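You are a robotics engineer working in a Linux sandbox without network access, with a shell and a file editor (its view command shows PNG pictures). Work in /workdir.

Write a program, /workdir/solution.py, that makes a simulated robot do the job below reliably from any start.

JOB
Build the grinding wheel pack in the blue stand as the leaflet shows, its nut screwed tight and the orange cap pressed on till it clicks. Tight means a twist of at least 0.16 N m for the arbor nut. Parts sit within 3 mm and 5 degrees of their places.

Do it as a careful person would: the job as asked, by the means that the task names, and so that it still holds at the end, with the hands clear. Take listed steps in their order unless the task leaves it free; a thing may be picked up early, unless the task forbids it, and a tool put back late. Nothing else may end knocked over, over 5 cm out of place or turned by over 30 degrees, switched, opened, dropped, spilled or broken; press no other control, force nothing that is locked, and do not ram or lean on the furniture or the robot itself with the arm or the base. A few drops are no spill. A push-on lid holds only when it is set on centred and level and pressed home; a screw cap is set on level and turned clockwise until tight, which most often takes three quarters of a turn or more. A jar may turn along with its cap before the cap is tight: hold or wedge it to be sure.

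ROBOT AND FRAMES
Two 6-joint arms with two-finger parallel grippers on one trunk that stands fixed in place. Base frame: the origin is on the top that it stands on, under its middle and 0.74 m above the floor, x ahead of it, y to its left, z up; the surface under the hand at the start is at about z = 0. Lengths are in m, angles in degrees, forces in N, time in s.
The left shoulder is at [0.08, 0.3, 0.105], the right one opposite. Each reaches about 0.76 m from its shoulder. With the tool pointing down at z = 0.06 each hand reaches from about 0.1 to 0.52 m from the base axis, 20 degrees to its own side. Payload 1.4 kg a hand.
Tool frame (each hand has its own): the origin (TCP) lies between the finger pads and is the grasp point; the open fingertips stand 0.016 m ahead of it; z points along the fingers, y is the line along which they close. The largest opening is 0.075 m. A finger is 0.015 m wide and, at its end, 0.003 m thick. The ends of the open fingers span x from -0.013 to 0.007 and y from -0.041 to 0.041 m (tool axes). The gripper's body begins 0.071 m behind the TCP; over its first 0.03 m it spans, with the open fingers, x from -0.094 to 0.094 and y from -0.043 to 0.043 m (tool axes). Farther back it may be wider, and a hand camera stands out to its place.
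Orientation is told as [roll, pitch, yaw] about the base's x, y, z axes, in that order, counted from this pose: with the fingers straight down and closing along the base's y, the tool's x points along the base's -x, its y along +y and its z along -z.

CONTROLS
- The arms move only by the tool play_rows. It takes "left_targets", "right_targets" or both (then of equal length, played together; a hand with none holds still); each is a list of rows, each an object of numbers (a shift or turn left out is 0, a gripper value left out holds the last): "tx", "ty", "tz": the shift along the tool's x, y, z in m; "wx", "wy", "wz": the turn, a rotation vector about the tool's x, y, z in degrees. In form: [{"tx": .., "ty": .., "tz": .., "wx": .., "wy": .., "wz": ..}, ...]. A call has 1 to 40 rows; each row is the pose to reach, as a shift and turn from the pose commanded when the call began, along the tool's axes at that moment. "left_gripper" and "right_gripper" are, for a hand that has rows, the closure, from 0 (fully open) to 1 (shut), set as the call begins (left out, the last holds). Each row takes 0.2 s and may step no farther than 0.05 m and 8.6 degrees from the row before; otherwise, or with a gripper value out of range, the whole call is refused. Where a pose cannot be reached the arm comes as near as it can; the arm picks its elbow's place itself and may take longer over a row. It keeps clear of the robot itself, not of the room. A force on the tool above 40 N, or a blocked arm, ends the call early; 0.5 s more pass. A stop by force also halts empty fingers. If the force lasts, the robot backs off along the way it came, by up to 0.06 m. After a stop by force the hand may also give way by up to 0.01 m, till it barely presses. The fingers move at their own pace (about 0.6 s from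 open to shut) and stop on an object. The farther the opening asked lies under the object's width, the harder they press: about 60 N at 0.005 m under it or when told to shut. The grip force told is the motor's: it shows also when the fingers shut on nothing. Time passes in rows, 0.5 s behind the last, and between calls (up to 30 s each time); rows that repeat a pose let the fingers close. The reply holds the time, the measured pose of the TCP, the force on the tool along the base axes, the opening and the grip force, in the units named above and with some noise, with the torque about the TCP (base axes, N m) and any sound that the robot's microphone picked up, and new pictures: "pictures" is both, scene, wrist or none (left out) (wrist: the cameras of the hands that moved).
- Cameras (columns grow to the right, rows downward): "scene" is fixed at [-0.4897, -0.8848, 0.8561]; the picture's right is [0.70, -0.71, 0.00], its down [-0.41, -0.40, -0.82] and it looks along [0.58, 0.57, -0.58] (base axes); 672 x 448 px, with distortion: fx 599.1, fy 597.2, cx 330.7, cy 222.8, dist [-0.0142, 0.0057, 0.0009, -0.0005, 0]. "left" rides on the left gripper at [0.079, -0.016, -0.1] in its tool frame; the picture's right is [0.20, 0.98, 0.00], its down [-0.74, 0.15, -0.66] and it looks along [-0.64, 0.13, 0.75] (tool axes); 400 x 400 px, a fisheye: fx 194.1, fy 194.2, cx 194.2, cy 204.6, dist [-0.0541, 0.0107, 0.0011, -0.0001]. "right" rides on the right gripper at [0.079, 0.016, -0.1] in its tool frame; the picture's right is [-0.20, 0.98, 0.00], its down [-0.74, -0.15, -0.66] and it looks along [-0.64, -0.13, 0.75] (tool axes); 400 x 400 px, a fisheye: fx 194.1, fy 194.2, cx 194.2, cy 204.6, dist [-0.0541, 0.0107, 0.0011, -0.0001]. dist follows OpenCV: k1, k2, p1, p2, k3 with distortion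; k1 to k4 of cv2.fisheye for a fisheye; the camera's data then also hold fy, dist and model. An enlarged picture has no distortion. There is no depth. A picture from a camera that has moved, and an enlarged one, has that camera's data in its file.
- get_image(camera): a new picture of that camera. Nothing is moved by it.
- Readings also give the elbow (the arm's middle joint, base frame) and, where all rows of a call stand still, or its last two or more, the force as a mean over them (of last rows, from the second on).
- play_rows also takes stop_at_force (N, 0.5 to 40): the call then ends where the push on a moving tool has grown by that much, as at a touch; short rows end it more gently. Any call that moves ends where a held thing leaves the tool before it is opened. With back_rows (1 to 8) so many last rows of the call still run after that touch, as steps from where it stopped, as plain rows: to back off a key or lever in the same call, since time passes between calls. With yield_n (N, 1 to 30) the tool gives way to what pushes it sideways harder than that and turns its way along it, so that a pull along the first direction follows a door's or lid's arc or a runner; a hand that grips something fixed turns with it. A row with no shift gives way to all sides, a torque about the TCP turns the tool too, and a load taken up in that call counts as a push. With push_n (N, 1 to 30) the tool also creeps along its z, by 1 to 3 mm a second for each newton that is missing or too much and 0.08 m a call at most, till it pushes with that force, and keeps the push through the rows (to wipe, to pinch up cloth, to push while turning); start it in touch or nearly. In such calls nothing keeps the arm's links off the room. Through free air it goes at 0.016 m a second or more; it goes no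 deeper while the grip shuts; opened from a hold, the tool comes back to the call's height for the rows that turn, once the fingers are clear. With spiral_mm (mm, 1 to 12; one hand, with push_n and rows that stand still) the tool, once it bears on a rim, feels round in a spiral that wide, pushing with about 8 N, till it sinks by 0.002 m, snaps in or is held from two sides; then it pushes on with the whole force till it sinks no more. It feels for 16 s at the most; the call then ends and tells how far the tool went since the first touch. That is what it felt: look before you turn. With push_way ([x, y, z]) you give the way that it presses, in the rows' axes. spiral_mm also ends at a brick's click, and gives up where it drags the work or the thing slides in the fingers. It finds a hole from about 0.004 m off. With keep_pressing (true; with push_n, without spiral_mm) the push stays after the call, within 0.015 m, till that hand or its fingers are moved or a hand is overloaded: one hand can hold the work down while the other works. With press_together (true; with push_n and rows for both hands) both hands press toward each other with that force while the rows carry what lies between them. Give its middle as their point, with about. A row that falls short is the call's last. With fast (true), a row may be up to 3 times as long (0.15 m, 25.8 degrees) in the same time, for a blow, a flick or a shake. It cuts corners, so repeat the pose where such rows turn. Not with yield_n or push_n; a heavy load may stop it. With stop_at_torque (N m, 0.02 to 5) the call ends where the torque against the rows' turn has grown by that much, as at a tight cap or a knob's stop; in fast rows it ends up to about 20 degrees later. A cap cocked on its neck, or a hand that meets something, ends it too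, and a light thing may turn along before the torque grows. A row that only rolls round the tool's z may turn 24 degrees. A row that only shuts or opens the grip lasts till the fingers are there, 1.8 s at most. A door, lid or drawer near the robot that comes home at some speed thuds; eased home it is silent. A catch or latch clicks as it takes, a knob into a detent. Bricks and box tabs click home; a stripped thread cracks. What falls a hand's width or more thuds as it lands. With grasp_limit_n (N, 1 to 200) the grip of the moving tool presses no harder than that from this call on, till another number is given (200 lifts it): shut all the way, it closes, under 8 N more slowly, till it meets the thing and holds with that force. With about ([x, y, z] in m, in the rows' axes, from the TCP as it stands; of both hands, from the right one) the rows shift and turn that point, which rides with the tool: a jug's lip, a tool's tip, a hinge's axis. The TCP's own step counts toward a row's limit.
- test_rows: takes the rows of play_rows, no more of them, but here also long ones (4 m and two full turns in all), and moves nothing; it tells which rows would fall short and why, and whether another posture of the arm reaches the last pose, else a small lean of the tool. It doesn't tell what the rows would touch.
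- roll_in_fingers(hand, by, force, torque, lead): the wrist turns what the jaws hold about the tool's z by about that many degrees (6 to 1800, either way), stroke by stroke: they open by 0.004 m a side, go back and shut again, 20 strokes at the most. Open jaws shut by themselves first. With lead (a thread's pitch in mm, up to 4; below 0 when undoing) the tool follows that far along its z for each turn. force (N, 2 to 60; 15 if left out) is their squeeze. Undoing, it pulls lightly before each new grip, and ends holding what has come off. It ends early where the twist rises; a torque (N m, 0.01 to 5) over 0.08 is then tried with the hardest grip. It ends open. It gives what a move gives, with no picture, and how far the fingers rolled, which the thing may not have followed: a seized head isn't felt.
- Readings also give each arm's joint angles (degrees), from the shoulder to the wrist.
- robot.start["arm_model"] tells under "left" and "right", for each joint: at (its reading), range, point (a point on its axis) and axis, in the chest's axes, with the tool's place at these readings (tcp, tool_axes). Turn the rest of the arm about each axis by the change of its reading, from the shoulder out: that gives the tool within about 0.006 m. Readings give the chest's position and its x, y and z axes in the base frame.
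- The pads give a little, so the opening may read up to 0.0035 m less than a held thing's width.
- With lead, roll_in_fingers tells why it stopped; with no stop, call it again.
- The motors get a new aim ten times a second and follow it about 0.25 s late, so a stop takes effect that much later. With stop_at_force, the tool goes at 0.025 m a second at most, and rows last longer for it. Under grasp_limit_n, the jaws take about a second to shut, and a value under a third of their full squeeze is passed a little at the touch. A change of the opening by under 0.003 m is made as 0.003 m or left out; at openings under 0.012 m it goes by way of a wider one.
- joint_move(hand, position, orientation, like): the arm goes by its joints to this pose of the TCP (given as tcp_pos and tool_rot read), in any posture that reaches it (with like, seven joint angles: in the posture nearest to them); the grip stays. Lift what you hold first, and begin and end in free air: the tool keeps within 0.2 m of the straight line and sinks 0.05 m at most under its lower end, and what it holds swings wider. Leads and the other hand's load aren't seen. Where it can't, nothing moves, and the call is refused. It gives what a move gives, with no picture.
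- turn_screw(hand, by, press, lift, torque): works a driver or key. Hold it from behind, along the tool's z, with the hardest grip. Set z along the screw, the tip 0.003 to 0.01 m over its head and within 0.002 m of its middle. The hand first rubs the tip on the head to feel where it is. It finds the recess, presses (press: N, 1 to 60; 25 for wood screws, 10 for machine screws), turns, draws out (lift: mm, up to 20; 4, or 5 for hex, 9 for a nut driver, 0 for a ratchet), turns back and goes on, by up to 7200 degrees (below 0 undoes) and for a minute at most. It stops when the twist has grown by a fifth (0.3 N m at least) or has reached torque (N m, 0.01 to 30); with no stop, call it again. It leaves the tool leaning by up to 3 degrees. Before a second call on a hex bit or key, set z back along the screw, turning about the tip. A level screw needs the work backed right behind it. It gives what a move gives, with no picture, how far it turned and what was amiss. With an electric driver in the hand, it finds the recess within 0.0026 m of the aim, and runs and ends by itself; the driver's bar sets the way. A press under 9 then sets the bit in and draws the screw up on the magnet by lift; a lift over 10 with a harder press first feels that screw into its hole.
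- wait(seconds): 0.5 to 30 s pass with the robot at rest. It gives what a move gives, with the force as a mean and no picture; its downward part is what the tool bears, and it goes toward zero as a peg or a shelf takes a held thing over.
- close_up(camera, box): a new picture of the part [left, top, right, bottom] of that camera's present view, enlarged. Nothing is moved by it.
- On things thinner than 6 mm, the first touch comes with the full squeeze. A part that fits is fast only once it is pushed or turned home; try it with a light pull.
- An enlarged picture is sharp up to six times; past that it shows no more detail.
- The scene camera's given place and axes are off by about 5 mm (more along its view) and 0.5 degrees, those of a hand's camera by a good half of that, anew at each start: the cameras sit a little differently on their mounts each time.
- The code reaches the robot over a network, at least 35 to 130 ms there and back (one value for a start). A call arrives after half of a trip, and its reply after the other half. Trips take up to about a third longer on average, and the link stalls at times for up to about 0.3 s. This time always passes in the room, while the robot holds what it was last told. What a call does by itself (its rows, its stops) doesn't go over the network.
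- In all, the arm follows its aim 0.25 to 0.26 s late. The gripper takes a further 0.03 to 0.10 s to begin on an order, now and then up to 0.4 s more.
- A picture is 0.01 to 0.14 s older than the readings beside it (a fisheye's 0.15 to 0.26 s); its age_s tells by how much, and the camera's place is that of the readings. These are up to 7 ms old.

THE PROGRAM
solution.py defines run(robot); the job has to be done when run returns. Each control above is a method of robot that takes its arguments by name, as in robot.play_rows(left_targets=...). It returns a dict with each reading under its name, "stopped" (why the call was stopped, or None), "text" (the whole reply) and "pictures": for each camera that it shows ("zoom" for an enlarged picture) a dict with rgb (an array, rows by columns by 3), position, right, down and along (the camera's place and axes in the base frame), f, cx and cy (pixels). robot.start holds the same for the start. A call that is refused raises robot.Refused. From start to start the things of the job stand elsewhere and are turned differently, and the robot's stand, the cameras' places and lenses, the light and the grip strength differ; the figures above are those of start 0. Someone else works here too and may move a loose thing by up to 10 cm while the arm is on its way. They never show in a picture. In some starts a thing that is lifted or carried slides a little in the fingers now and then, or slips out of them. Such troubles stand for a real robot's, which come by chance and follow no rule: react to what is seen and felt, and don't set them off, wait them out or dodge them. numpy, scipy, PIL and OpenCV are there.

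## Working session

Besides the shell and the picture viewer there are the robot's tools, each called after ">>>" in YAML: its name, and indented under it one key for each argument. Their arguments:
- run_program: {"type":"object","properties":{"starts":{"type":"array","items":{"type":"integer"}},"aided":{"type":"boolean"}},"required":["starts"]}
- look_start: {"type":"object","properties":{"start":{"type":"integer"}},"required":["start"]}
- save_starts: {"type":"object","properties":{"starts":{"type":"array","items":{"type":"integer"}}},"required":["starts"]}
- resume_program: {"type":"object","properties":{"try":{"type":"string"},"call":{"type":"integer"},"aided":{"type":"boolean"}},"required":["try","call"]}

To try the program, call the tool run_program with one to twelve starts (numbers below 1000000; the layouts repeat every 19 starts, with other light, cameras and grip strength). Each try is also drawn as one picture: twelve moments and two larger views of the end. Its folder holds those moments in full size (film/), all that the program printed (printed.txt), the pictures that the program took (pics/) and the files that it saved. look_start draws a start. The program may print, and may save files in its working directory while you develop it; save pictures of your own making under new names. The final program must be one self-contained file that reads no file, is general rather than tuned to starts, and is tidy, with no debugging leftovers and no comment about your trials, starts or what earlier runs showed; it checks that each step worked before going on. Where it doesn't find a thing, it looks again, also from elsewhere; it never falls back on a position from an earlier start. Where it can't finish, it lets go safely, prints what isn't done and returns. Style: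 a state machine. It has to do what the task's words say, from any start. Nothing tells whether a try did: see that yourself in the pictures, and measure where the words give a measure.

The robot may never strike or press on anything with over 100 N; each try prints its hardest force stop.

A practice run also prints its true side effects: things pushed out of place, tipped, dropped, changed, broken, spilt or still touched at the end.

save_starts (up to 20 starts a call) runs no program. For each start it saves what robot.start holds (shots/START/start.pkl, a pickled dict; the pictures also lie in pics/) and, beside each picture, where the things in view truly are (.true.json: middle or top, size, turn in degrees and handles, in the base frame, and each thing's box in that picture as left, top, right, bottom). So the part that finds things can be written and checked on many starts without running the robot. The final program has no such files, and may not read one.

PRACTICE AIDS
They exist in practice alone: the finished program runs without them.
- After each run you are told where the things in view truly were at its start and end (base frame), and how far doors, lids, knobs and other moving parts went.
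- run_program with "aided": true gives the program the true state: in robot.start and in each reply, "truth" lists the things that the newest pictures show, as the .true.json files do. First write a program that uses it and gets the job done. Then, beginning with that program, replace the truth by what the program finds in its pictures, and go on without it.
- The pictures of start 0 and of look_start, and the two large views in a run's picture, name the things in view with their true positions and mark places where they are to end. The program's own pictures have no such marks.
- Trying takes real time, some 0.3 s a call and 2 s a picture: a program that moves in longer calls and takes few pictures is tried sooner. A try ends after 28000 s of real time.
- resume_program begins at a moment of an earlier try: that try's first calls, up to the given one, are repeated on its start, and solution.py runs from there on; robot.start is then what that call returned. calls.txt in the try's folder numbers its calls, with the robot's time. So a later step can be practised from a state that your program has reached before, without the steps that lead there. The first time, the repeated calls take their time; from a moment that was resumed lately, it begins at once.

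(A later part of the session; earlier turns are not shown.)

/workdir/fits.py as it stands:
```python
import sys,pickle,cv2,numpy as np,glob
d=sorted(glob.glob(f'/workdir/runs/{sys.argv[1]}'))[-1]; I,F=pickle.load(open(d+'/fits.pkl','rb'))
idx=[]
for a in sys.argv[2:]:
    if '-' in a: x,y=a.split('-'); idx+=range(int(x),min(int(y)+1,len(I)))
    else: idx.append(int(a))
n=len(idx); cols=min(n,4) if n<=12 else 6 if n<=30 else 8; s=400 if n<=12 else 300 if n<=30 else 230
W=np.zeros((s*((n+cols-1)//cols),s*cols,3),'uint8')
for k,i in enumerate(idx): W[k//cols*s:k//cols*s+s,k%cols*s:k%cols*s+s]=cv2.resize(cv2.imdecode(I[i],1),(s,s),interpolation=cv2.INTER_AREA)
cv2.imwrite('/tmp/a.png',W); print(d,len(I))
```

```bash
cd /workdir/dev && cat arm.py
```

```text
# ---------------------------------------------------------------- one arm

class Setback(Exception):
    """A step did not go as it should."""


class NoWay(Setback):
    """A move was not made, or not all of it, for want of reach or room."""


class Lost(Setback):
    """A part is not where it was believed to be."""


FULL_GAP = 0.075
STIFFNESS = np.array([80.0, 80.0, 80.0, 10.0, 10.0, 10.0])
# How far each joint trails its command, going down and going up, and how that grows with its load.
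DRAG = np.radians([[-0.55, -0.5, -1.35, -1.3, -1.15, -0.85], [0.55, 0.65, 1.0, 1.3, 1.15, 0.85]])
DRAG_GROWTH = np.array([0.0, 0.11, 0.0, 0.0, 0.0, 0.0])
# An arm's errors: the joints' offsets, their give under weight, their backlash, and the camera's seat.
ERROR_MEAN = np.concatenate([np.zeros(6), np.radians([0, .04, .14, 0, .15, 0, .15, .07, .05, .07, .11, .11]),
                             np.zeros(6)])
ERROR_SPREAD = np.concatenate([np.radians([1.5, .8, .8, 2, 2, 3.5, .001, .03, .05, .1, .15, .001] + [.05] * 6),
                               [.004] * 3, [.006] * 3])


def bend(errors, q):
    return errors[:6] + errors[6:12] * own_weight(q)


def true_joints(errors, reading, command):
    return reading + bend(errors, reading) + errors[12:18] * np.clip((reading - command) / DRAG[1], -1, 1)


class Arm:
    """Moves one arm by its true joint angles, leading each joint by as much as its friction holds it back.

    `part` is what the hand holds, `hold` that part's pose in the tool's frame and `load` its pose in the room.
    """

    def __init__(self, robot, side):
        self.robot, self.side = robot, side
        self.lens = View(robot.start['pictures'][side])
        self.told_mount = inverse(read_pose(robot.start, side)) @ self.lens.told
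        self.errors, self.drag = ERROR_MEAN.copy(), DRAG.copy()
        self.part = self.hold = self.other = None
        self.clicks = 0
        self._read(robot.start)
        self.command, self.is_adrift = self.reading, False

    def _read(self, reply):
        self.reply = reply
        self.reading = ik(self.side, read_pose(reply, self.side))
        self.gap = reply[self.side + '_finger_gap']
        self.clicks += any(sound in reply['text'] for sound in ('snap', 'click'))

    @property
    def q(self):
        return true_joints(self.errors, self.reading, self.command)

    @property
    def tool(self):
        return fk(self.side, self.q)

    @property
    def load(self):
        return self.tool @ self.hold

    @property
    def mount(self):
        return nudge(self.told_mount, self.errors[18:])

    @property
    def lead(self):
        return self.command + bend(self.errors, self.reading) - self.q - self.strain(self.q)

    def strain(self, q, push=np.zeros(3)):
        """How far the command has to lead to bear the held part and to push it with this force."""
        force, lever = push, np.zeros(3)
        if self.part:
            force, lever = push + UP * self.part.weight, fk(self.side, q)[:3, :3] @ self.hold[:3, 3]
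        return np.concatenate([force, np.cross(lever, force)]) @ jacobian(self.side, q) / STIFFNESS

    def bearing(self, point):
        return float(np.arctan2(*(point - BASES[self.side])[1::-1]))

    def carrying(self, target, turn=0.0):
        return carrying(self.side, self.hold, target, turn)

    def _ask(self, control, **arguments):
        try:
            return getattr(self.robot, control)(**arguments)
        except self.robot.Refused as refusal:
            raise NoWay(str(refusal)) from refusal

    def anchor(self):
        """Command the pose that the arm is in, so that the command is known again."""
        self.command, self.is_adrift = self.reading, True
        self._moor()

    def _moor(self):
        tool = fk(self.side, self.reading)
        with contextlib.suppress(NoWay):
            reply = self._ask('joint_move', hand=self.side, position=tool[:3, 3].tolist(), orientation=euler(tool),
                              like=self.reply[self.side + '_joint angles'])
            self.command, self.is_adrift = self.reading, False
            self._read(reply)

    def _rows(self, commands):
        moves = [inverse(fk(self.side, self.command)) @ fk(self.side, q) for q in commands]
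        rows = [[*move[:3, 3].tolist(), *np.degrees(rotvec(move[:3, :3])).tolist()] for move in moves]
        return {self.side + '_targets': [dict(zip(('tx', 'ty', 'tz', 'wx', 'wy', 'wz'), row)) for row in rows]}

    def can_follow(self, path):
        """Whether the robot would let the arm go this way, and settle at its end from any side."""
        leads = [DRAG[1] * [a, b, c, c, a, a] for a, b, c in itertools.product((1, -1), repeat=3)]
        path = [*path[::-1][::len(path) // 25 + 1][::-1], *(path[-1] + leads)]
        return 'short' not in self._ask('test_rows', **self._rows([q - bend(self.errors, q) for q in path]))['text']

    def play(self, commands, gap=None, **options):
        """Send these joint commands as rows, and check that the arm got through them."""
        steps = []
        for before, after in zip([self.command, *commands], commands):
            steps += joint_line(self.side, before, after, 0.04, np.radians(7))
        if gap is not None:
            options[self.side + '_gripper'] = float(np.clip(1 - gap / FULL_GAP, 0, 1))
        for first in range(0, len(steps), 40):
            reply = self._ask('play_rows', **self._rows(steps[first:first + 40]), **options)
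            self._read(reply)
            self.command = steps[first:first + 40][-1]
            if reply['stopped'] or 'leant' in reply['text']:
                self.other._read(reply)
                self.other.anchor()
                self.anchor()
                raise Setback(reply['stopped'] or 'the arm touched something')
            if 'out of reach' in reply['text']:
                behind = np.abs(self.command - self.reading).max()
                self.anchor()
                if behind > 0.06:
                    raise NoWay('a pose was out of reach')

    def follow(self, path, gap=None, free=True, insist=False, push=np.zeros(3), **options):
        """Go through these joint angles, a row each. A move through free air also teaches the joints' drag."""
        start, lead, commands = self.q, self.lead, []
        held_back = lead * insist
        before_last = [start, *path][-2]
        path = [*path[:-1], *(before_last + share * (path[-1] - before_last) for share in (0.6, 0.9, 1.0))]
        for before, q in zip([start, *path], path):
            drag = self.drag * (1 + DRAG_GROWTH * np.abs(own_weight(q)))
            lead = np.clip(lead + 10 * (q - before), np.minimum(drag[0], held_back), np.maximum(drag[1], held_back))
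            commands.append(q + lead - bend(self.errors, q) + self.strain(q, push))
        self.play(commands + commands[-1:], gap, **options)
        if free and self.is_adrift:
            self._moor()
        elif free:
            sliding = lead / drag >= 1
            self.drag = DRAG * np.clip(self.drag / DRAG * (1 + 0.5 * sliding * (self.lead / drag - 1)), 0.5, 1.6)

    def glide(self, tool, step=0.008, **options):
        self.follow(straight(self.side, self.tool, tool, step), **options)

    def settle(self, tool, across, upright, **options):
        """Close in on a pose until the hand is within these distances of it."""
        for attempt in range(6):
            miss = difference(tool, self.tool)
            is_near = np.hypot(*miss[:2]) < across and abs(miss[2]) < upright
            if is_near and np.linalg.norm(miss[3:]) < max(0.015, 5 * across):
                break
            if attempt and np.linalg.norm(miss[:3]) > 0.004 + 0.012 / attempt:
                raise Setback('something holds the hand back')
            self.glide(tool, insist=True, **options)

    def relax(self):
        """Let the held part's weight rest on what it stands on, so that the arm does not spring when it lets go."""
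        for _ in range(2):
            self.play(list(np.linspace(self.command, self.reading, 5)))

    def grip(self, gap, force=200):
        self.play([self.command] * 5, gap, grasp_limit_n=force)

    def _view(self, control, name, **arguments):
        """A picture, taken once the hand has come to rest."""
        for _ in range(4):
            view = View(self._ask(control, camera=self.side, **arguments)['pictures'][name])
            if np.linalg.norm(difference(view.told, fk(self.side, self.reading) @ self.told_mount)[:3]) < 0.002:
                break
            self._read(self._ask('wait', seconds=0.5))
        view.frame = self.tool @ self.mount
        view.covers = [(fingers(self.gap, 1.0) + PALM, inverse(self.mount))]
        return view

    def picture(self):
        return self._view('get_image', self.side)

    def zoom(self, points):
        """An enlarged picture of these points of the room."""
        return self._view('close_up', 'zoom', box=self.lens.zoom_box(apply(inverse(self.tool @ self.mount), points)))


def lean_of(hold):
    """How far the hand leans when the part that it holds is level."""
    return float(np.arctan2(-hold[0, 2], -hold[2, 2]))


def carrying(side, hold, target, turn):
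    """The tool's pose that puts a held part at `target`, the hand turned by `turn` from straight outward."""
    axis, bearing = hold[:3, 2], np.arctan2(*(target[:3, 3] - BASES[side])[1::-1])
    axes = tool_axes(bearing + turn, lean_of(hold))
    axes = swing(axes @ axis, target[:3, 2]) @ axes
    return pose(axes, target[:3, 3] - axes @ hold[:3, 3])


def joint_line(side, start, end, shift, turn):
    """Even steps of the joints, in each of which the tool moves by less than this shift and turn."""
    halves = np.array([difference(fk(side, (start + end) / 2), fk(side, q)) for q in (start, end)])
    count = 2 * (np.linalg.norm(halves.reshape(2, 2, 3), axis=2) / [shift, turn]).max()
    return list(np.linspace(start, end, int(count) + 2)[1:])


def reach(side, tool):
    q = ik(side, tool)
    if margin(q) < 0.02:
        raise NoWay('a pose is out of reach')
    return q


def straight(side, start, end, step):
    """Joint angles that take the tool along a straight line."""
    change = difference(end, start)
    count = int(max(np.linalg.norm(change[:3]) / step, np.linalg.norm(change[3:]) / 0.07)) + 1
    return [reach(side, nudge(start, change * k / count)) for k in range(1, count + 1)]


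# ---------------------------------------------------------------- locating things, and calibrating the arms by them

COARSE_TO_FINE = (20, 12, 6, 3, 1.5, 1)


def spread(shift, turn):
    """The covariance of a pose that may be off by about this shift and turn."""
    return np.diag(np.concatenate([np.broadcast_to(shift, 3), np.broadcast_to(turn, 3)]) ** 2)


def locate(view, solids, guess, doubt, widths=(10, 6, 3, 1.5, 1), others=()):
    """Fit solids whose pose in the room is about `guess` or one of the `others`; `doubt` is its covariance there."""
    view = view.colours_lit() if solids is NUT.solids else view
    axes, into_view = np.kron(np.eye(2), view.frame[:3, :3]), inverse(view.frame)
    priors = [into_view @ placed for placed in (guess, *others)]
    scores, starts = zip(*(slide_over(view, solids, prior, 3 * np.sqrt(doubt[0, 0])) for prior in priors))
    likeliest = sorted(range(1, len(priors)), key=lambda k: -scores[k])[:2 + len(others) // 10]
    attempts = [(priors[k], widths, starts[k]) for k in (0, *likeliest)]
    attempts += [(priors[0], widths[-3:], start) for start in (starts[0], priors[0])]
    fits = [fit_edges(view, solids, axes.T @ doubt @ axes, *attempt) for attempt in attempts]
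    best = max(fits, key=lambda fit: fit.match)
    return Fit(view.frame @ best.placed, axes @ best.information @ axes.T, best.match)


def locate_part(view, part, guess, doubt):
    """Fit a part, trying tipped and level poses as well where its tilt is in doubt."""
    others = part.tipped(guess, 0.38) if doubt[3, 3] > 0.04 else []
    if 0.1 < tilt(guess) < TOPPLED:
        others.append(part.righted(guess))
    return locate(view, part.solids, guess, doubt, others=others)


class Calibration:
    """Finds the arms' errors and the stand's place from what the hand cameras see of the stand and the fingers."""

    def __init__(self, arms):
        self.arms, self.stand, self.sightings = arms, None, []

    def _note(self, arm, view, fit, floor, of_stand):
        axes = np.kron(np.eye(2), view.frame[:3, :3])
        doubt = np.linalg.inv(axes.T @ fit.information @ axes + np.eye(6)) * 9 + floor
        self.sightings.append((arm, arm.reading, arm.command, inverse(view.frame) @ fit.placed,
                               np.linalg.inv(np.linalg.cholesky(doubt)), of_stand))
        self._solve()

    def see_fingers(self, arm):
        view = arm.zoom(apply(arm.tool, box_corners([-0.004, -0.046, 0.0], [0.012, 0.046, 0.022])))
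        view.covers = []
        fit = locate(view, fingers(arm.gap), arm.tool, spread(0.004, 0.002))
        if fit.match > 0.5:
            self._note(arm, view, fit, spread(0.0002, 0.02), False)
        return fit.match > 0.5

    def see_stand(self, arm, guess):
        view = arm.zoom(apply(guess, STAND_CORNERS))
        fit = locate(view, STAND, guess, spread(0.02, 0.08), COARSE_TO_FINE)
        if fit.match > 0.55:
            self.stand = guess if self.stand is None else self.stand
            self._note(arm, view, fit, spread(0.0007, 0.002), True)
        return fit.match > 0.55

    def _solve(self):
        def unpack(x):
            errors = {arm: ERROR_MEAN + ERROR_SPREAD * share for arm, share in zip(self.arms, np.split(x[3:], 2))}
            return errors, nudge(self.stand, 0.1 * np.array([x[0], x[1], 0, 0, 0, x[2]]))

        def misfit(x):
            errors, stand = unpack(x)
            rows = [x]
            for arm, reading, command, seen, weight, of_stand in self.sightings:
                expected = inverse(nudge(arm.told_mount, errors[arm][18:]))
                if of_stand:
                    expected = expected @ inverse(fk(arm.side, true_joints(errors[arm], reading, command))) @ stand
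                rows.append(weight @ difference(seen, expected))
            return np.concatenate(rows)

        first = np.concatenate([np.zeros(3)] + [(arm.errors - ERROR_MEAN) / ERROR_SPREAD for arm in self.arms])
        errors, self.stand = unpack(least_squares(misfit, first, loss='soft_l1', f_scale=2.5, max_nfev=6).x)
        for arm in self.arms:
            arm.errors = errors[arm]
```

```bash
cd /workdir && ls runs | tail -20; awk -F'[][ ]' '$2>=118 && $2<=160' runs/064_start116/log.txt | cut -c1-260 | head -120; cat dev/t63.py; cat dev/t64.py
```

```text
058_start123
059_start123
060_start124
060_start125
060_start126
060_start127
060_start128
060_start129
060_start130
060_start132
060_start133
060_start134
060_start135
061_start128
062_start128
063_start128
064_start116
064_start128
064_start87
064_start88
[118 208s]   fit#76 arbor m 0.57 at [305.4 149.7  24.2] tilt 0.6 moved [-0.7 -1.1 -0.8  0.3  0.5  0. ] | vs truth [-8.9  1.3 -0.8] tilt 0
[118 208s]     colour arbor 0.88
[118 208s]   note arbor [305.4 149.7  24.2]
[119 210s]     move l 1 miss [-0.8  0.1  0.  -0.   0.1 -0.3] lead [-0.4  0.8  1.  -1.4 -1.1 -1. ] F [0.7 1.6 2.5] T [0.04, 0.12, -0.13] z 136.6
[120 212s]     grip (0.0,) gap 19.2 56.0
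[121 214s]     move l 6 miss [-1.2  2.  -3.6  0.3  0.3 -0.1] lead [-0.3  0.9 -1.5  1.1 -1.  -1.1] F [-3.8  2.9 -9.6] T [-0.06, -0.04, -0.06] z 178.0
[122 214s]   fit#77 arbor m 0.74 at [303.3 152.3  66. ] tilt 1.4 moved [-1.2  0.5  0.5  0.2  0.5  0. ] | vs truth [-8.1  2.3 -0. ] tilt 0
[122 214s]   fit#78 arbor m 0.74 at [303.3 152.3  65.9] tilt 1.5 moved [-1.1  0.4  8.5  0.2  0.7  0.2] | vs truth [-7.9  2.3 -0.1] tilt 0
[122 214s]   fit#79 arbor m 0.55 at [310.1 149.3  56. ] tilt 3.5 moved [ 5.7 -2.6  6.5 -1.7 -4.   0.1] | vs truth [ -7.4   2.  -10.1] tilt 0
[122 214s]   fit#80 arbor m 0.45 at [305.8 150.9  40. ] tilt 2.5 moved [ 1.5 -1.1 -1.4  0.6  1.6  0. ] | vs truth [ -4.1   0.3 -26. ] tilt 0
[122 214s]   fit#81 arbor m 0.46 at [308.2 149.7  35.9] tilt 0.6 moved [ 4.1 -2.4  2.4 -0.2 -0.1  0.1] | vs truth [ -4.    0.3 -30.2] tilt 0
[122 214s]     colour arbor 0.95
[122 214s] == align arbor
[123 216s]     move l 1 miss [ 0.9  0.4  0.4  0.2 -0.1  0.3] lead [ 0.7 -1.3  1.1 -1.3 -0.6 -0.7] F [ 3.3 -4.  -0.2] T [0.06, 0.11, -0.08] z 175.3
[124 217s]     move l 1 miss [ 1.7  0.7 -0.   0.   0.1  0.2] lead [ 0.4 -1.4  1.2 -1.2  0.9  0.7] F [ 4.2 -4.2 -0.8] T [0.05, 0.04, 0.09] z 168.9
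[125 217s]   fit#82 arbor m 0.75 at [306.5 154.6  56.8] tilt 0.3 moved [-0.  -0.2 -0.1 -0.   0.3  0. ] | vs truth [-7.1  1.5  0.8] tilt 1
[125 217s]   fit#83 arbor m 0.69 at [308.3 153.8  54.6] tilt 0.6 moved [ 1.8 -1.1  5.6 -0.4 -0.5  0.1] | vs truth [-6.4  1.2 -1.4] tilt 1
[125 217s]   fit#84 arbor m 0.49 at [312.4 152.3  47. ] tilt 1.8 moved [ 5.8 -2.6  6.   1.1  1.3 -0.4] | vs truth [ 0.2 -2.4 -9. ] tilt 1
[125 217s]   fit#85 arbor m 0.39 at [304.5 159.3  28.2] tilt 2.8 moved [-2.1  4.4 -4.8  2.4  1.3  0.4] | vs truth [ -7.6   2.9 -27.9] tilt 1
[125 217s]   fit#86 arbor m 0.41 at [309.9 153.6  25.6] tilt 5.2 moved [ 3.4 -1.3  0.6  2.6  4.5 -0.3] | vs truth [  2.   -3.1 -30.7] tilt 1
[125 217s]     colour arbor 0.93
[126 217s]   fit#87 stand m 0.85 at [306.2 150.7   0.9] tilt 0.0 moved [ 1.3 -3.3  0.9 -0.   0.  -0.2] 
[126 217s] == insert arbor
[127 219s]     move l 1 miss [ 0.9  1.8 -0.1  0.1  0.1  0.4] lead [-0.8 -1.5  1.3 -1.4 -0.3 -0.3] F [ 4.9 -2.2 -0.8] T [0.1, 0.11, 0.03] z 162.9
[128 221s]     move l 1 miss [-0.5 -0.7 -0.1  0.1 -0.  -0.3] lead [-0.6 -1.6  1.4 -1.5 -0.5 -0.9] F [ 4.4 -1.7 -1.6] T [0.03, 0.06, -0.03] z 162.8
[129 221s]   fit#88 stand m 0.83 at [306.  150.8   0.6] tilt 0.0 moved [-0.2  0.1  0.6  0.  -0.  -0.1] 
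[130 224s]     move l 7 miss [ 7.1 -3.9  9.1 -1.7 -2.8  0. ] lead [ 0.4 -0.1  1.5  1.2 -0.7 -0.8] F [ 1.7 -1.9  1.1] T [0.1, 0.03, -0.09] z 153.9
[130 224s] !! SETBACK the arbor caught on its way down
[130 224s] == recover arbor
[131 225s]     move l 2 miss [ 0.5  0.4 -2.4  0.1  0.   0.1] lead [ 0.4  0.7 -1.2  1.3 -0.6 -0.8] F [-5.3  2.2 -8.9] T [-0.13, -0.1, -0.09] z 166.2
[131 225s] == align arbor
[132 226s]     move l 1 miss [ 1.4 -1.1 -1.  -0.4 -0.5 -0.1] lead [-0.1  0.9 -1.3  2.   0.8 -0.8] F [-3.4  2.4 -8.6] T [0.01, -0.21, -0.02] z 174.1
[133 228s]     move l 1 miss [ 2.  -2.   4.6 -0.5 -0.7  0. ] lead [-0.3  0.8  2.1 -0.8 -0.5 -0.6] F [ 0.2 -0.3  3.6] T [0.16, 0.23, -0.04] z 173.6
[134 228s]   fit#89 arbor m 0.34 at [308.9 149.8  64. ] tilt 1.6 moved [-0.5  1.7  2.3  0.3 -0.8  0.2] | vs truth [-0.2 -2.2 19. ] tilt 4
[134 228s]   fit#90 arbor m 0.48 at [308.9 149.1  48.9] tilt 5.1 moved [-0.7  1.1 -4.8 -1.8 -3.9  0.3] | vs truth [-4.4  0.   3.6] tilt 4
[134 228s]   fit#91 arbor m 0.50 at [309.  148.5  44.6] tilt 1.8 moved [-0.7  0.5 -1.  -0.7 -0.7  0.5] | vs truth [-0.1 -2.  -0.4] tilt 4
[134 228s]   fit#92 arbor m 0.49 at [306.5 150.6  35.5] tilt 3.9 moved [-3.3  2.6 -2.2 -1.2 -2.9  0.3] | vs truth [-5.4  0.7 -9.7] tilt 4
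[134 228s]   fit#93 arbor m 0.50 at [307.4 150.   33.6] tilt 3.3 moved [-2.5  2.1  3.9 -1.  -2.2 -0. ] | vs truth [ -3.7  -0.2 -11.5] tilt 4
[134 228s]     colour arbor 0.95
[134 228s] == align arbor
[135 230s]     move l 1 miss [-2.3 -0.2 -2.  -0.   0.2 -0.3] lead [-0.4  1.1 -1.6  1.5 -1.  -0.1] F [-2.9  3.6 -9.2] T [-0.15, -0.1, -0.05] z 190.1
[136 231s]     move l 1 miss [ 0.2 -0.8 -3.2 -0.1  0.  -0.2] lead [ 0.6  1.   0.8 -0.6 -1.  -0.7] F [-0.9  0.  -0.8] T [0.0, 0.03, -0.07] z 182.9
[137 231s]   fit#94 arbor m 0.47 at [305.9 150.2  54.3] tilt 0.4 moved [-0.2  0.5  0.6 -0.2 -0.3  0.3] | vs truth [-0.6 -1.6  0.3] tilt 5
[137 231s]   fit#95 arbor m 0.47 at [302.2 152.5  46.1] tilt 1.6 moved [-3.8  2.8  0.3 -0.5 -1.4  0.1] | vs truth [-5.9  1.  -7.9] tilt 5
[137 231s]   fit#96 arbor m 0.46 at [305.  151.   41.8] tilt 3.2 moved [-1.1  1.3  4.  -1.2 -2.9 -0. ] | vs truth [ -5.    0.5 -12.3] tilt 5
[137 231s]   fit#97 arbor m 0.44 at [304.4 152.7  27.9] tilt 1.0 moved [-1.7  2.9 -1.9  0.6 -0.6  0.4] | vs truth [ -2.5  -0.3 -26.1] tilt 5
[137 231s]   fit#98 arbor m 0.47 at [306.7 151.8  23.3] tilt 1.3 moved [ 0.6  2.1  1.6  0.6 -1.   0.5] | vs truth [ -0.8  -1.1 -30.7] tilt 5
[137 231s]     colour arbor 0.99
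[137 231s] == align arbor
[138 233s]     move l 1 miss [-0.5  1.7 -1.5  0.3  0.2  0.4] lead [ 0.4  1.1 -1.6  1.3  1.2  1. ] F [-5.5  1.2 -9.8] T [-0.02, -0.16, 0.14] z 198.1
[139 234s]     move l 1 miss [-0.7 -0.8 -2.   0.1  0.4 -0.1] lead [-0.4 -1.5  1.1 -1.1  0.9  0.9] F [ 4.7 -3.1 -0.5] T [0.05, 0.0, 0.08] z 191.7
[140 234s]   fit#99 arbor m 0.48 at [304.8 150.3  54.2] tilt 0.3 moved [ 0.6  0.3 -0.9  0.1 -0.9 -0. ] | vs truth [-6.6  0.4 -8.8] tilt 7
[140 234s]   fit#100 arbor m 0.51 at [302.4 152.1  45.4] tilt 0.9 moved [-1.7  2.1 -1.7  0.8  0.1  0. ] | vs truth [ -7.7   1.3 -17.6] tilt 7
[140 234s]   fit#101 arbor m 0.48 at [303.9 151.2  41.8] tilt 1.0 moved [-0.1  1.2  2.7  0.7  0.3  0. ] | vs truth [ -5.9   0.4 -21.3] tilt 7
[140 234s]   fit#102 arbor m 0.46 at [307.1 149.8  34.6] tilt 0.7 moved [ 3.2 -0.2  3.5  0.1 -1.2  0.1] | vs truth [ -4.7  -0.1 -28.4] tilt 7
[140 234s]   fit#103 arbor m 0.44 at [308.6 149.7  30.4] tilt 2.5 moved [ 4.8 -0.3  7.3  1.8  1.3  0. ] | vs truth [  0.1  -2.6 -32.7] tilt 7
[140 234s]     colour arbor 0.94
[140 234s] == align arbor
[141 236s]     move l 1 miss [-0.2  0.1  0.1  0.2  0.2 -0.1] lead [ 0.6  0.8 -1.1  1.   1.1  0.8] F [-4.3  0.9 -9.8] T [-0.07, -0.16, 0.09] z 209.5
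[142 238s]     move l 1 miss [ 0.8 -0.5 -1.4  0.3  0.3 -0. ] lead [ 0.6 -1.7  1.3 -1.2  1.2  0.3] F [ 3.8 -4.3  0.4] T [0.04, -0.06, 0.08] z 202.1
[143 238s]   fit#104 arbor m 0.51 at [305.1 151.4  57.8] tilt 0.6 moved [-0.6  1.   2.1  0.6 -0.1  0. ] | vs truth [ -8.3   2.9 -15.2] tilt 7
[143 238s]   fit#105 arbor m 0.51 at [308.8 149.   48.7] tilt 0.6 moved [ 3.2 -1.4  1.  -0.3 -1.   0.1] | vs truth [ -5.7   1.6 -24.3] tilt 7
[143 238s]   fit#106 arbor m 0.48 at [310.6 148.3  45.2] tilt 2.1 moved [ 5.1 -2.   5.5 -0.8 -2.4  0.1] | vs truth [ -5.8   1.7 -27.8] tilt 7
[143 238s]   fit#107 arbor m 0.42 at [309.8 148.6  33.5] tilt 3.6 moved [ 4.4 -1.7  1.8 -1.7 -3.7  0. ] | vs truth [ -8.4   3.2 -39.6] tilt 7
[143 238s]   fit#108 arbor m 0.40 at [307.6 146.5  23.8] tilt 1.9 moved [ 2.3 -3.7  0.1 -1.7 -1.   0. ] | vs truth [ -6.9   1.1 -49.2] tilt 7
[143 238s]     colour arbor 0.98
[144 238s]   fit#109 stand m 0.88 at [306.5 151.1   0.3] tilt 0.1 moved [ 0.5  0.3  0.3 -0.   0.1  0.2] 
[144 238s] == insert arbor
[145 240s]     move l 1 miss [-0.2  0.5  0.4 -0.2  0.1  0.1] lead [ 0.4 -1.6  1.3 -1.3  1.   0.6] F [ 3.5 -3.2  0. ] T [0.04, -0.03, 0.07] z 195.1
[146 240s]   fit#110 stand m 0.86 at [306.5 150.9   0.5] tilt 0.1 moved [-0.1 -0.3  0.5 -0.1  0.1 -0.1] 
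[147 243s]     move l 7 miss [-0.3 -0.3 -2.2  0.4  0.4 -0.2] lead [-0.3 -1.6  1.3 -1.5 -0.4  0.8] F [ 4.7 -2.1 -0.1] T [-0.05, 0.03, 0.02] z 174.9
[148 244s]     move l 2 miss [-0.5  1.   2.5 -0.1 -0.2 -0.1] lead [ 0.4 -0.9  1.6 -1.5  0.  -0.5] F [ 1.7 -2.3  0.4] T [0.14, 0.15, 0.03] z 173.3
[157 249s]     grip (0.0, 8) gap 19.5 7.3
import t60
from t60 import *
import inspect
exec(inspect.getsource(collect).replace('arbor nut .*','arbor m .*').replace('UP*.006','UP*.078'))
def A(v,g,d):
    return max((locate_part(v,ARBOR,g@pose(position=-UP*w),d) for w in np.arange(0,.05,.008)),key=lambda f:f.match)
def ev(e):
    v=view(e); r=[]; true=e['fit'][0]
    for s in (0,.005,.012,.027,.043):
        g=e['guess']@pose(position=UP*s)
        f=A(v,g,e['doubt'])
        r.append([np.linalg.norm(f.placed[:3,3]-true[:3,3])*1000,f.match])
    return r
E=[e for e in collect() if abs(e['doubt'][3,3]-.08**2)<1e-6][::2]; print(len(E))
import multiprocessing as mp
with mp.Pool(2) as P: R=np.array(P.map(ev,E))
for k in range(5): print(k,np.percentile(R[:,k,0],[50,75,90,100]),np.percentile(R[:,k,1],[0,50]))
for e,r in zip(E,R):
    if r[:,0].max()>3: print(e['d'],e['i'],'%.2f'%e['fit'][2],r[:,0],r[:,1])
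import t60
from t60 import *
import inspect
exec(inspect.getsource(collect).replace('arbor nut .*','arbor m .*').replace('UP*.006','UP*.078'))
def A(v,g,d):
    return max((locate_part(v,ARBOR,g@pose(position=-UP*w),d) for w in np.arange(0,.05,.008)),key=lambda f:f.match)
E=[e for e in collect() if abs(e['doubt'][3,3]-.08**2)<1e-6 and e['fit'][2]<.56 and not e['d'].endswith('start9')]; ims=[]
for e in E:
    v=view(e); f=A(v,e['guess'],e['doubt'])
    print(e['d'],e['i'],e['state'],'gap',e['gap'],'old %.2f'%e['fit'][2],(apply(e['fit'][0],UP*.078)-e['true'])*1000,'new %.2f'%f.match,(apply(f.placed,UP*.078)-e['true'])*1000,e['tilt'])
    img=(255*(v.rgb/255)**.7).astype('uint8'); _,at,n,_,o=contour(v,ARBOR.solids,inverse(v.frame)@f.placed,7)
    for a,oo in zip(at,o): cv2.circle(img,tuple(int(x*16) for x in a),12,(255,0,255) if oo else (0,255,255),-1,cv2.LINE_AA,4)
    ims.append(cv2.resize(img,(320,320)))
while len(ims)%5: ims.append(ims[0]*0)
cv2.imwrite('/tmp/a.png',np.vstack([np.hstack(ims[i:i+5]) for i in range(0,len(ims),5)])[...,::-1])
```

```bash
cd /workdir && python fits.py 064_start116 89-108 && echo ok
```

```text
/workdir/runs/064_start116 162
ok
```

View /tmp/a.png

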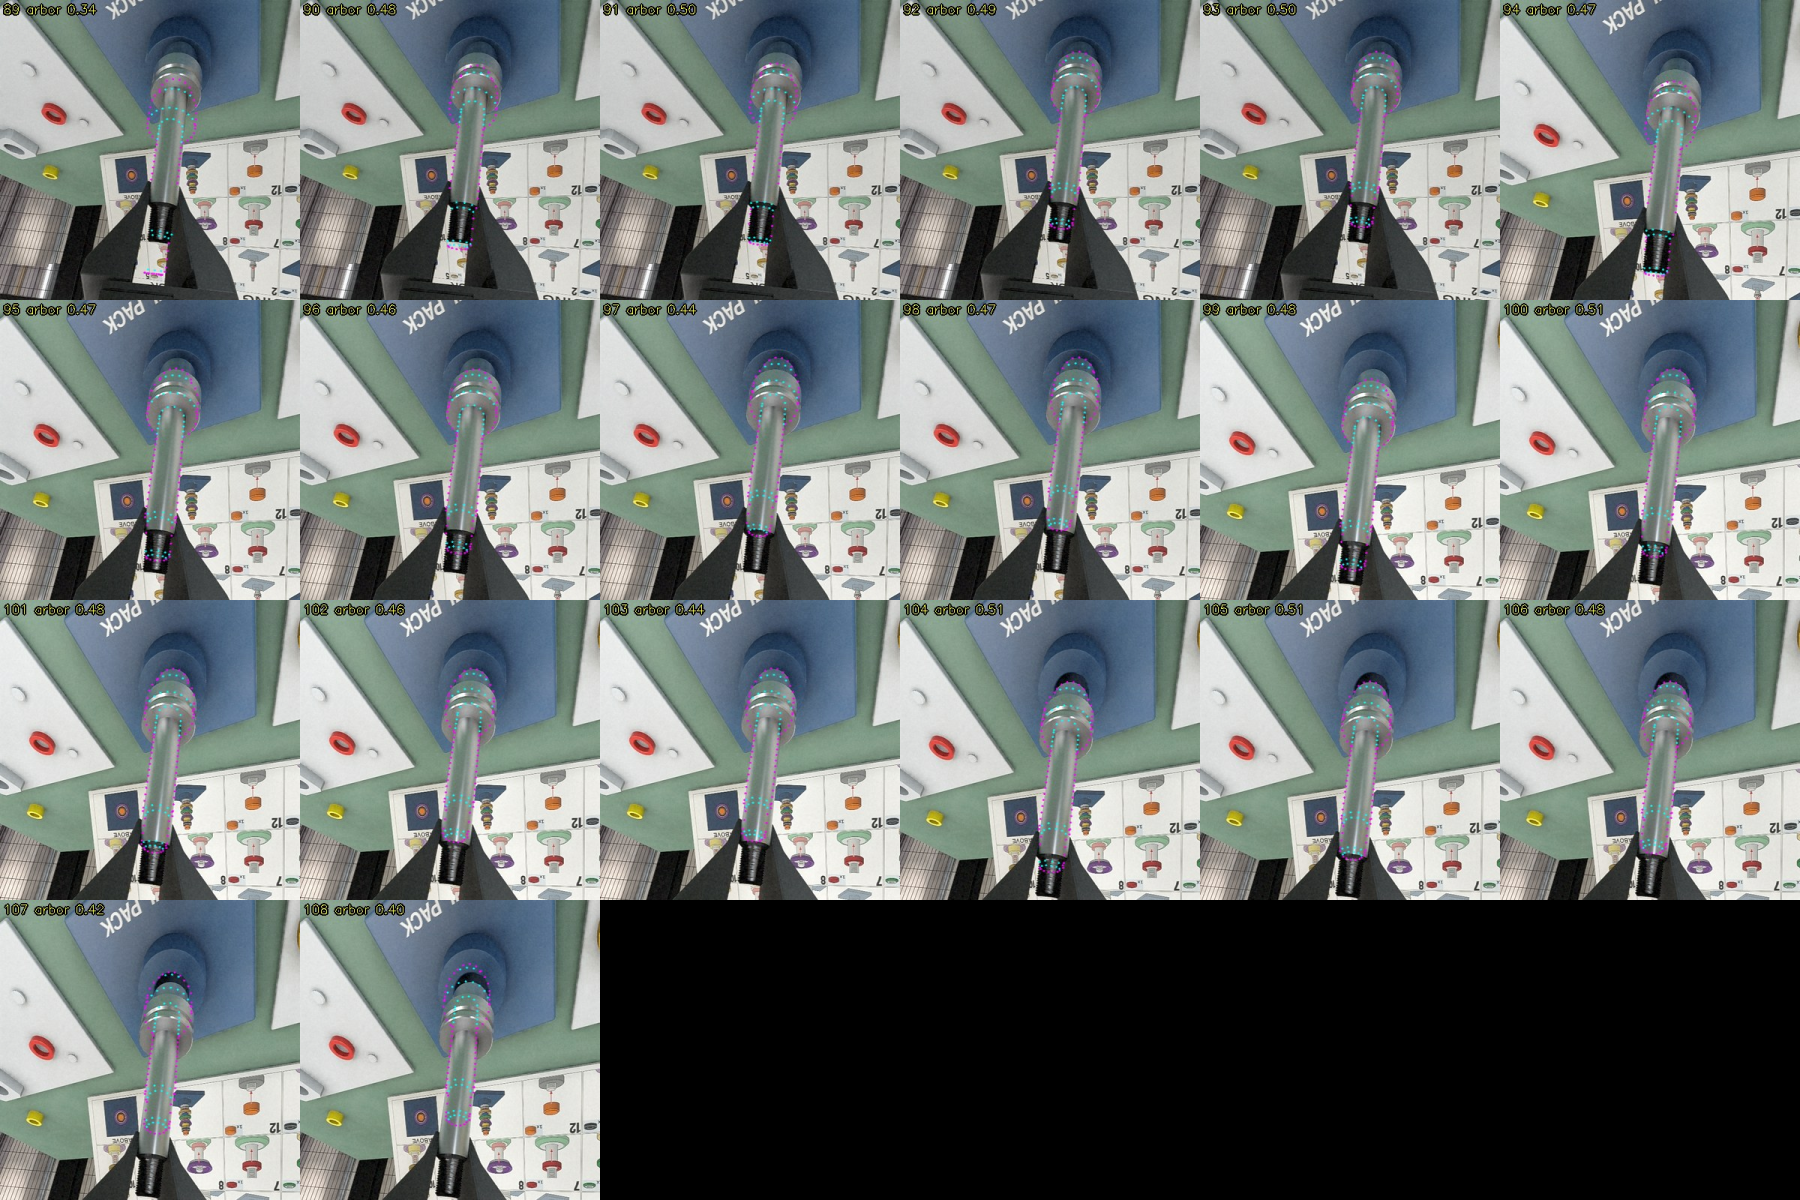

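```bash
cd /workdir/dev && cat t60.py && cat shapes.py | sed -n 1,188p
```

```text
import sys,pickle,glob,json,re,os,copy
exec(''.join(open(f).read() for f in ('kin.py','cam.py','shapes.py','things.py','arm.py','room.py','see.py')))
np.set_printoptions(precision=2,suppress=True,linewidth=200)
st=pickle.load(open('../shots/0/start.pkl','rb'))
MOUNT={s[0]:inverse(read_pose(st,s))@View(st['pictures'][s]).told for s in BASES}
def collect():
    out=[]
    for d in sorted(glob.glob('../runs/0[45]*/fits.pkl')):
        d=os.path.dirname(d)
        if int(d[8:11])<42: continue
        _,F=pickle.load(open(d+'/fits.pkl','rb')); gap={'l':.075,'r':.075}; side='l'; state=''
        calls=[l.split() for l in open(d+'/calls.txt')]; pc=[int(c[0]) for c in calls if c[-1] in('get_image','close_up')]
        pics=sorted((p for p in glob.glob(d+'/pics/*.png') if '/000_' not in p),key=lambda p:int(os.path.basename(p).split('_')[0]))
        if d[8:11]=='058': pc=[c-419 for c in pc if c>419] if len(pc)!=len(pics) else [c-pc[0]+1 for c in pc]
        if len(pc)!=len(pics): print('skip',d,len(pc),len(pics)); continue
        P=dict(zip(pc,pics))
        for l in open(d+'/log.txt'):
            if m:=re.search(r'== (\w+)',l): state=m[1]
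            if m:=re.search(r'move (l|r) ',l):
                side=m[1]
                if state in('search','map'): gap[side]=.075
            if m:=re.search(r'grip .* gap ([\d.]+)',l): gap[side]=float(m[1])/1000
            if m:=re.search(r'fit#(\d+) arbor nut .*vs truth \[(.*)\] tilt (\d+)',l):
                f=F[int(m[1])]
                if f['doubt'][0,0]>.015**2: continue
                c=apply(f['fit'][0],UP*.006)-np.array(m[2].split(),float)/1000
                p=[P[f['n']]] if f['n'] in P else []
                if p: out.append(dict(f,d=d[8:],i=int(m[1]),png=p[0],gap=gap[side],side=side,state=state,true=c,tilt=int(m[3])))
    return out
def view(e):
    j=json.load(open(e['png'][:-3]+'json')); j['rgb']=cv2.imread(e['png'])[...,::-1]; v=View(j); v.frame=e['frame']
    v.covers=[(fingers(e['gap'],1.5)+PALM,inverse(MOUNT[e['side']]))]; return v
def lit(v,k,blur=0):
    v=copy.copy(v); t=cv2.GaussianBlur(v.tone,(0,0),blur) if blur else v.tone
    v.tone=v.tone+k*np.ptp(t,axis=2,keepdims=True)
    v.grain=1.0+1.5*float(np.median(np.linalg.norm(v.tone[2:]-v.tone[:-2],axis=2))); return v
VARS=[(0,0),(1,0),(2,0),(2,1.5),(3,1.5)]
def ev(e):
    v=view(e); r=[]
    for k,b in VARS:
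        f=locate_part(lit(v,k,b),NUT,e['guess'],e['doubt'])
        r.append([f.match,colour_share(v,NUT,f.placed),*(apply(f.placed,UP*.006)-e['true'])*1000,np.degrees(tilt(f.placed))-e['tilt']])
    return r
if __name__=='__main__':
    E=collect(); print(len(E),collections.Counter(e['state'] for e in E))
    import multiprocessing as mp
    with mp.Pool(2) as P: R=np.array(P.map(ev,E))
    pickle.dump((E,R),open('/tmp/nutR.pkl','wb'))


# ---------------------------------------------------------------- solids, and fitting them to a picture

class Turned:
    """A solid of revolution about z, from its section: (radius, height) in mm, anticlockwise."""

    def __init__(self, section, tint=(0, 0, 0), lift=0.0):
        self.tint = np.array(tint, float)
        self.corner = np.array(section, float) / 1000 + [0.0, lift]
        self.step = np.roll(self.corner, -1, 0) - self.corner
        self.length = np.linalg.norm(self.step, axis=1)
        self.normal = self.step[:, ::-1] * [1, -1] / self.length[:, None]

    def hit(self, eye, rays):
        """How far along each ray from the eye the solid begins."""
        nr, nz = self.normal.T
        rest = (self.normal * self.corner).sum(1) - nz * eye[2]
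        rise = rays[:, 2:] * nz
        a = nr ** 2 * (rays[:, :2] ** 2).sum(1, keepdims=True) - rise ** 2 + 1e-18
        b = nr ** 2 * (rays[:, :2] @ eye[:2])[:, None] + rest * rise
        c = nr ** 2 * (eye[:2] @ eye[:2]) - rest ** 2
        root = np.sqrt(np.maximum(b * b - a * c, 0))
        far = np.stack([(-b - root) / a, (-b + root) / a])
        r = np.hypot(eye[0] + far * rays[:, :1], eye[1] + far * rays[:, 1:2]) - self.corner[:, 0]
        z = eye[2] + far * rays[:, 2:] - self.corner[:, 1]
        along = (r * self.step[:, 0] + z * self.step[:, 1]) / self.length ** 2
        real = (np.abs(r * nr + z * nz) < 1e-6) & (along >= 0) & (along <= 1) & (far > 0)
        return np.where(real, far, np.inf).min((0, 2))

    def edges(self, eye, spacing):
        """Points on the rims and flanks that may show, with their tangents."""
        bearing, distance = np.arctan2(eye[1], eye[0]), np.hypot(*eye[:2]) + 1e-9
        for k, (radius, height) in enumerate(self.corner):
            if radius > 0:
                out = compass(max(12, int(2 * np.pi * radius / spacing)))
                sight = np.stack([out @ eye - radius, np.full(len(out), eye[2] - height)], 1)
                out = out[(sight @ self.normal[k - 1] > 0) | (sight @ self.normal[k] > 0)]
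                yield out * radius + UP * height, np.cross(UP, out)
            nr, nz = self.normal[k]
            cosine = (nr * radius + nz * (height - eye[2])) / (nr * distance) if abs(nr) > 0.1 else 2
            count = int(self.length[k] / spacing)
            if abs(cosine) < 1 and 2 * radius + self.step[k, 0] > 0 and count:
                section = self.corner[k] + self.step[k] * (np.arange(count)[:, None] + 0.5) / count
                for sign in (1, -1):
                    plane = np.array([level(bearing + sign * np.arccos(cosine)), UP])
                    yield section @ plane, np.tile(unit(self.step[k] @ plane), (count, 1))


class Hull:
    """A convex solid: all that lies within `rounding` of the hull of its corners (mm)."""

    def __init__(self, corners, tint=(0, 0, 0), rounding=0.0):
        self.tint, self.rounding = np.array(tint, float), rounding / 1000
        self.corners = np.array(corners, float) / 1000
        hull = ConvexHull(self.corners)
        self.planes = hull.equations
        self.seams = [(a, b, self.corners[np.intersect1d(hull.simplices[a], hull.simplices[b])])
                      for a, others in enumerate(hull.neighbors) for b in others
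                      if a < b and not np.allclose(self.planes[a], self.planes[b])]

    def hit(self, eye, rays):
        slope = rays @ self.planes[:, :3].T + 1e-12
        far = (0.7 * self.rounding - self.planes @ [*eye, 1.0]) / slope
        enters, leaves = np.where(slope < 0, far, 0).max(1), np.where(slope > 0, far, np.inf).min(1)
        return np.where(enters < leaves, enters, np.inf)

    def edges(self, eye, spacing):
        faces_eye = self.planes @ [*eye, 1.0] > self.rounding
        for a, b, (start, end) in self.seams:
            if faces_eye[a] != faces_eye[b]:
                out = unit(np.cross(eye - start, end - start))
                out *= np.sign(out @ (start - self.corners.mean(0)))
                count = max(1, int(np.linalg.norm(end - start) / spacing))
                spots = (np.arange(count)[:, None] + 0.5) / count
                yield start + spots * (end - start) + out * self.rounding, np.tile(unit(end - start), (count, 1))


def box_corners(low, high):
    return np.array(list(itertools.product(*zip(low, high))), float)


def depths(solids, placed, rays):
    """For each solid, placed in the camera's frame, how far along each ray it begins."""
    eye = inverse(placed)[:3, 3]
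    return np.array([solid.hit(eye, rays @ placed[:3, :3]) for solid in solids])


def nearest_solid(solids, placed, rays):
    """The index of the solid that each ray meets first, or -1."""
    far = depths(solids, placed, rays)
    return np.where(np.isfinite(far.min(0)), far.argmin(0), -1)


def contour(view, solids, placed, pixel_spacing=4.0):
    """The edge points that show: model points, pixels, normals, the change of tint across, and which are borders."""
    sight = view.rays(view.size / 2 + np.array([[0, 0], [1, 0], [0, 1]]))
    pixel = np.linalg.norm(placed[:3, 3]) * np.linalg.norm(sight[1:] - sight[0], axis=1).mean()
    pieces = [piece for solid in solids for piece in solid.edges(inverse(placed)[:3, 3], pixel_spacing * pixel)]
    points, tangents = (np.concatenate(column) for column in zip(*pieces))
    seen = apply(placed, points)
    at = view.pixels(seen)
    shows = np.all((at > 3) & (at < view.size - 4), 1)
    for cover, where in [(solids, placed), *view.covers]:
        shows[shows] = depths(cover, where, unit(seen[shows])).min(0) > np.linalg.norm(seen[shows], axis=1) - 0.0003
    points, at = points[shows], at[shows]
    way = view.pixels(apply(placed, points + 1e-4 * tangents[shows])) - at
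    normal = unit(way[:, ::-1] * [-1, 1] + 1e-12)
    aside = max(1.0, 0.0012 / pixel) * normal
    before, after = (nearest_solid(solids, placed, view.rays(at + side * aside)) for side in (-1, 1))
    tints = np.array([solid.tint for solid in solids] + [np.zeros(3)])
    change = tints[before] - tints[after]
    return points, at, normal, change, change.any(1) | ((before < 0) != (after < 0))


def chroma(colours):
    return (colours - colours.mean(-1, keepdims=True)) / (colours.mean(-1, keepdims=True) + 10)


def edge_candidates(view, at, normal, tint, reach):
    """Along each normal: where the picture has edges, and how well each suits the expected change of tint."""
    offsets = np.arange(-reach, reach + 1)
    line = at[:, None] + offsets[:, None] * normal[:, None]
    colours = sum(view.sample(line + side * normal[:, None, ::-1] * [1, -1]) for side in (-1.5, 0, 1.5)) / 3
    fall = colours[:, :-2] - colours[:, 2:]
    slope = np.linalg.norm(fall, axis=2)
    tinted = tint.any(1)
    slope[tinted] = 0.1 * slope[tinted] + np.maximum((fall[tinted] * unit(tint[tinted])[:, None]).sum(2), 0)
    left, mid, right = slope[:, :-2], slope[:, 1:-1], slope[:, 2:]
    where = offsets[2:-2] + np.clip((right - left) / (2 * np.maximum(2 * mid - left - right, 1e-6)), -0.5, 0.5)
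    contrast = mid / (colours[:, 2:-2].mean(2) + 20)
    hued = np.ptp(tint, axis=1) > 0
    hue = (chroma(colours[hued]) * unit(tint[hued])[:, None]).sum(2)
    contrast[hued] = 0.3 * contrast[hued] + np.maximum(hue[:, :-4] - hue[:, 4:], 0)
    strength = ((mid > left) & (mid >= right)) * mid ** 2 / (mid ** 2 + view.grain ** 2)
    return where, strength * contrast / (contrast.max(1, keepdims=True) + 1e-9)


# A fitted pose, the inverse of its covariance, and the share of the borders that lie on edges in the picture.
Fit = collections.namedtuple('Fit', 'placed information match')


def fit_edges(view, solids, doubt, prior, widths, placed):
    """Pull the solids' edges onto the picture's, from coarse to fine. Poses are in the camera's frame."""
    firmness = np.linalg.inv(doubt)
    is_round = all(isinstance(solid, Turned) for solid in solids)
    for width in widths:
        found = contour(view, solids, placed, 3.0 if width < 3 else 5.0)
        if width > 3:
            found = [column[found[-1]] for column in found]
        points, at, normal, tint, border = found
        if border.sum() < 12:
            return Fit(placed, firmness, 0.0)
        where, strength = edge_candidates(view, at, normal, tint, int(2.5 * width + 4))
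        for _ in range(4):
            seen = apply(placed, points)
            now = view.pixels(seen)
            shift = ((view.pixels(seen + 1e-5 * np.eye(3)[:, None]) - now) * normal).sum(2).T / 1e-5
            slopes = np.hstack([shift, np.cross(seen - placed[:3, 3], shift)])
            gap = where - ((now - at) * normal).sum(1, keepdims=True)
            pull = strength * np.exp(-gap ** 2 / (2 * width ** 2))
            miss = (pull ** 2 * gap).sum(1) / ((pull ** 2).sum(1) + 1e-12)
            trust = pull.max(1) / (pull.max(1) + 0.2)
            weight = trust * np.where(border, 1.0, 0.5) / (2 * width) ** 2
            information = slopes.T @ (slopes * weight[:, None])
            pulled = slopes.T @ (weight * miss) - firmness @ difference(placed, prior)
            spin = np.concatenate([np.zeros(3), placed[:3, 2]]) * (1e4 if is_round else 0.0)
            placed = nudge(placed, np.linalg.solve(information + firmness + np.outer(spin, spin), pulled))
    return Fit(placed, information, float(pull.max(1)[border].mean()))


def slide_over(view, solids, placed, span):
    """Slide the solids' borders over the picture, up to `span` metres: the best contrast met, and the pose there."""
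    _, at, normal, tint, border = contour(view, solids, placed, 9.0)
    if border.sum() < 8:
        return 0.0, placed
    at, normal, tint = at[border], normal[border], tint[border]
    stride = max(2.0, np.ptp(at, axis=0).mean() / 30)
    count = int(min(span / np.linalg.norm(placed[:3, 3]) * view.focal[0] / stride, 20)) + 1
    shifts = stride * np.array(list(itertools.product(range(-count, count + 1), repeat=2)))
    before, after = (view.sample(shifts[:, None] + at + side * stride * normal) for side in (-1, 1))
    fall = (before - after) / ((before + after).mean(2, keepdims=True) / 2 + 20)
    hued = np.ptp(tint, axis=1) > 0
    fall[:, hued] = (chroma(before) - chroma(after))[:, hued]
    contrast = np.where(tint.any(1), (fall * unit(tint + 1e-9)).sum(2), 0.5 * np.linalg.norm(fall, axis=2))
    scores = (contrast / (np.abs(contrast) + 0.25)).mean(1)
    sight = view.rays(view.pixels(placed[:3, 3]) + shifts[scores.argmax()])
    return float(scores.max()), pose(swing(unit(placed[:3, 3]), sight)) @ placed
```

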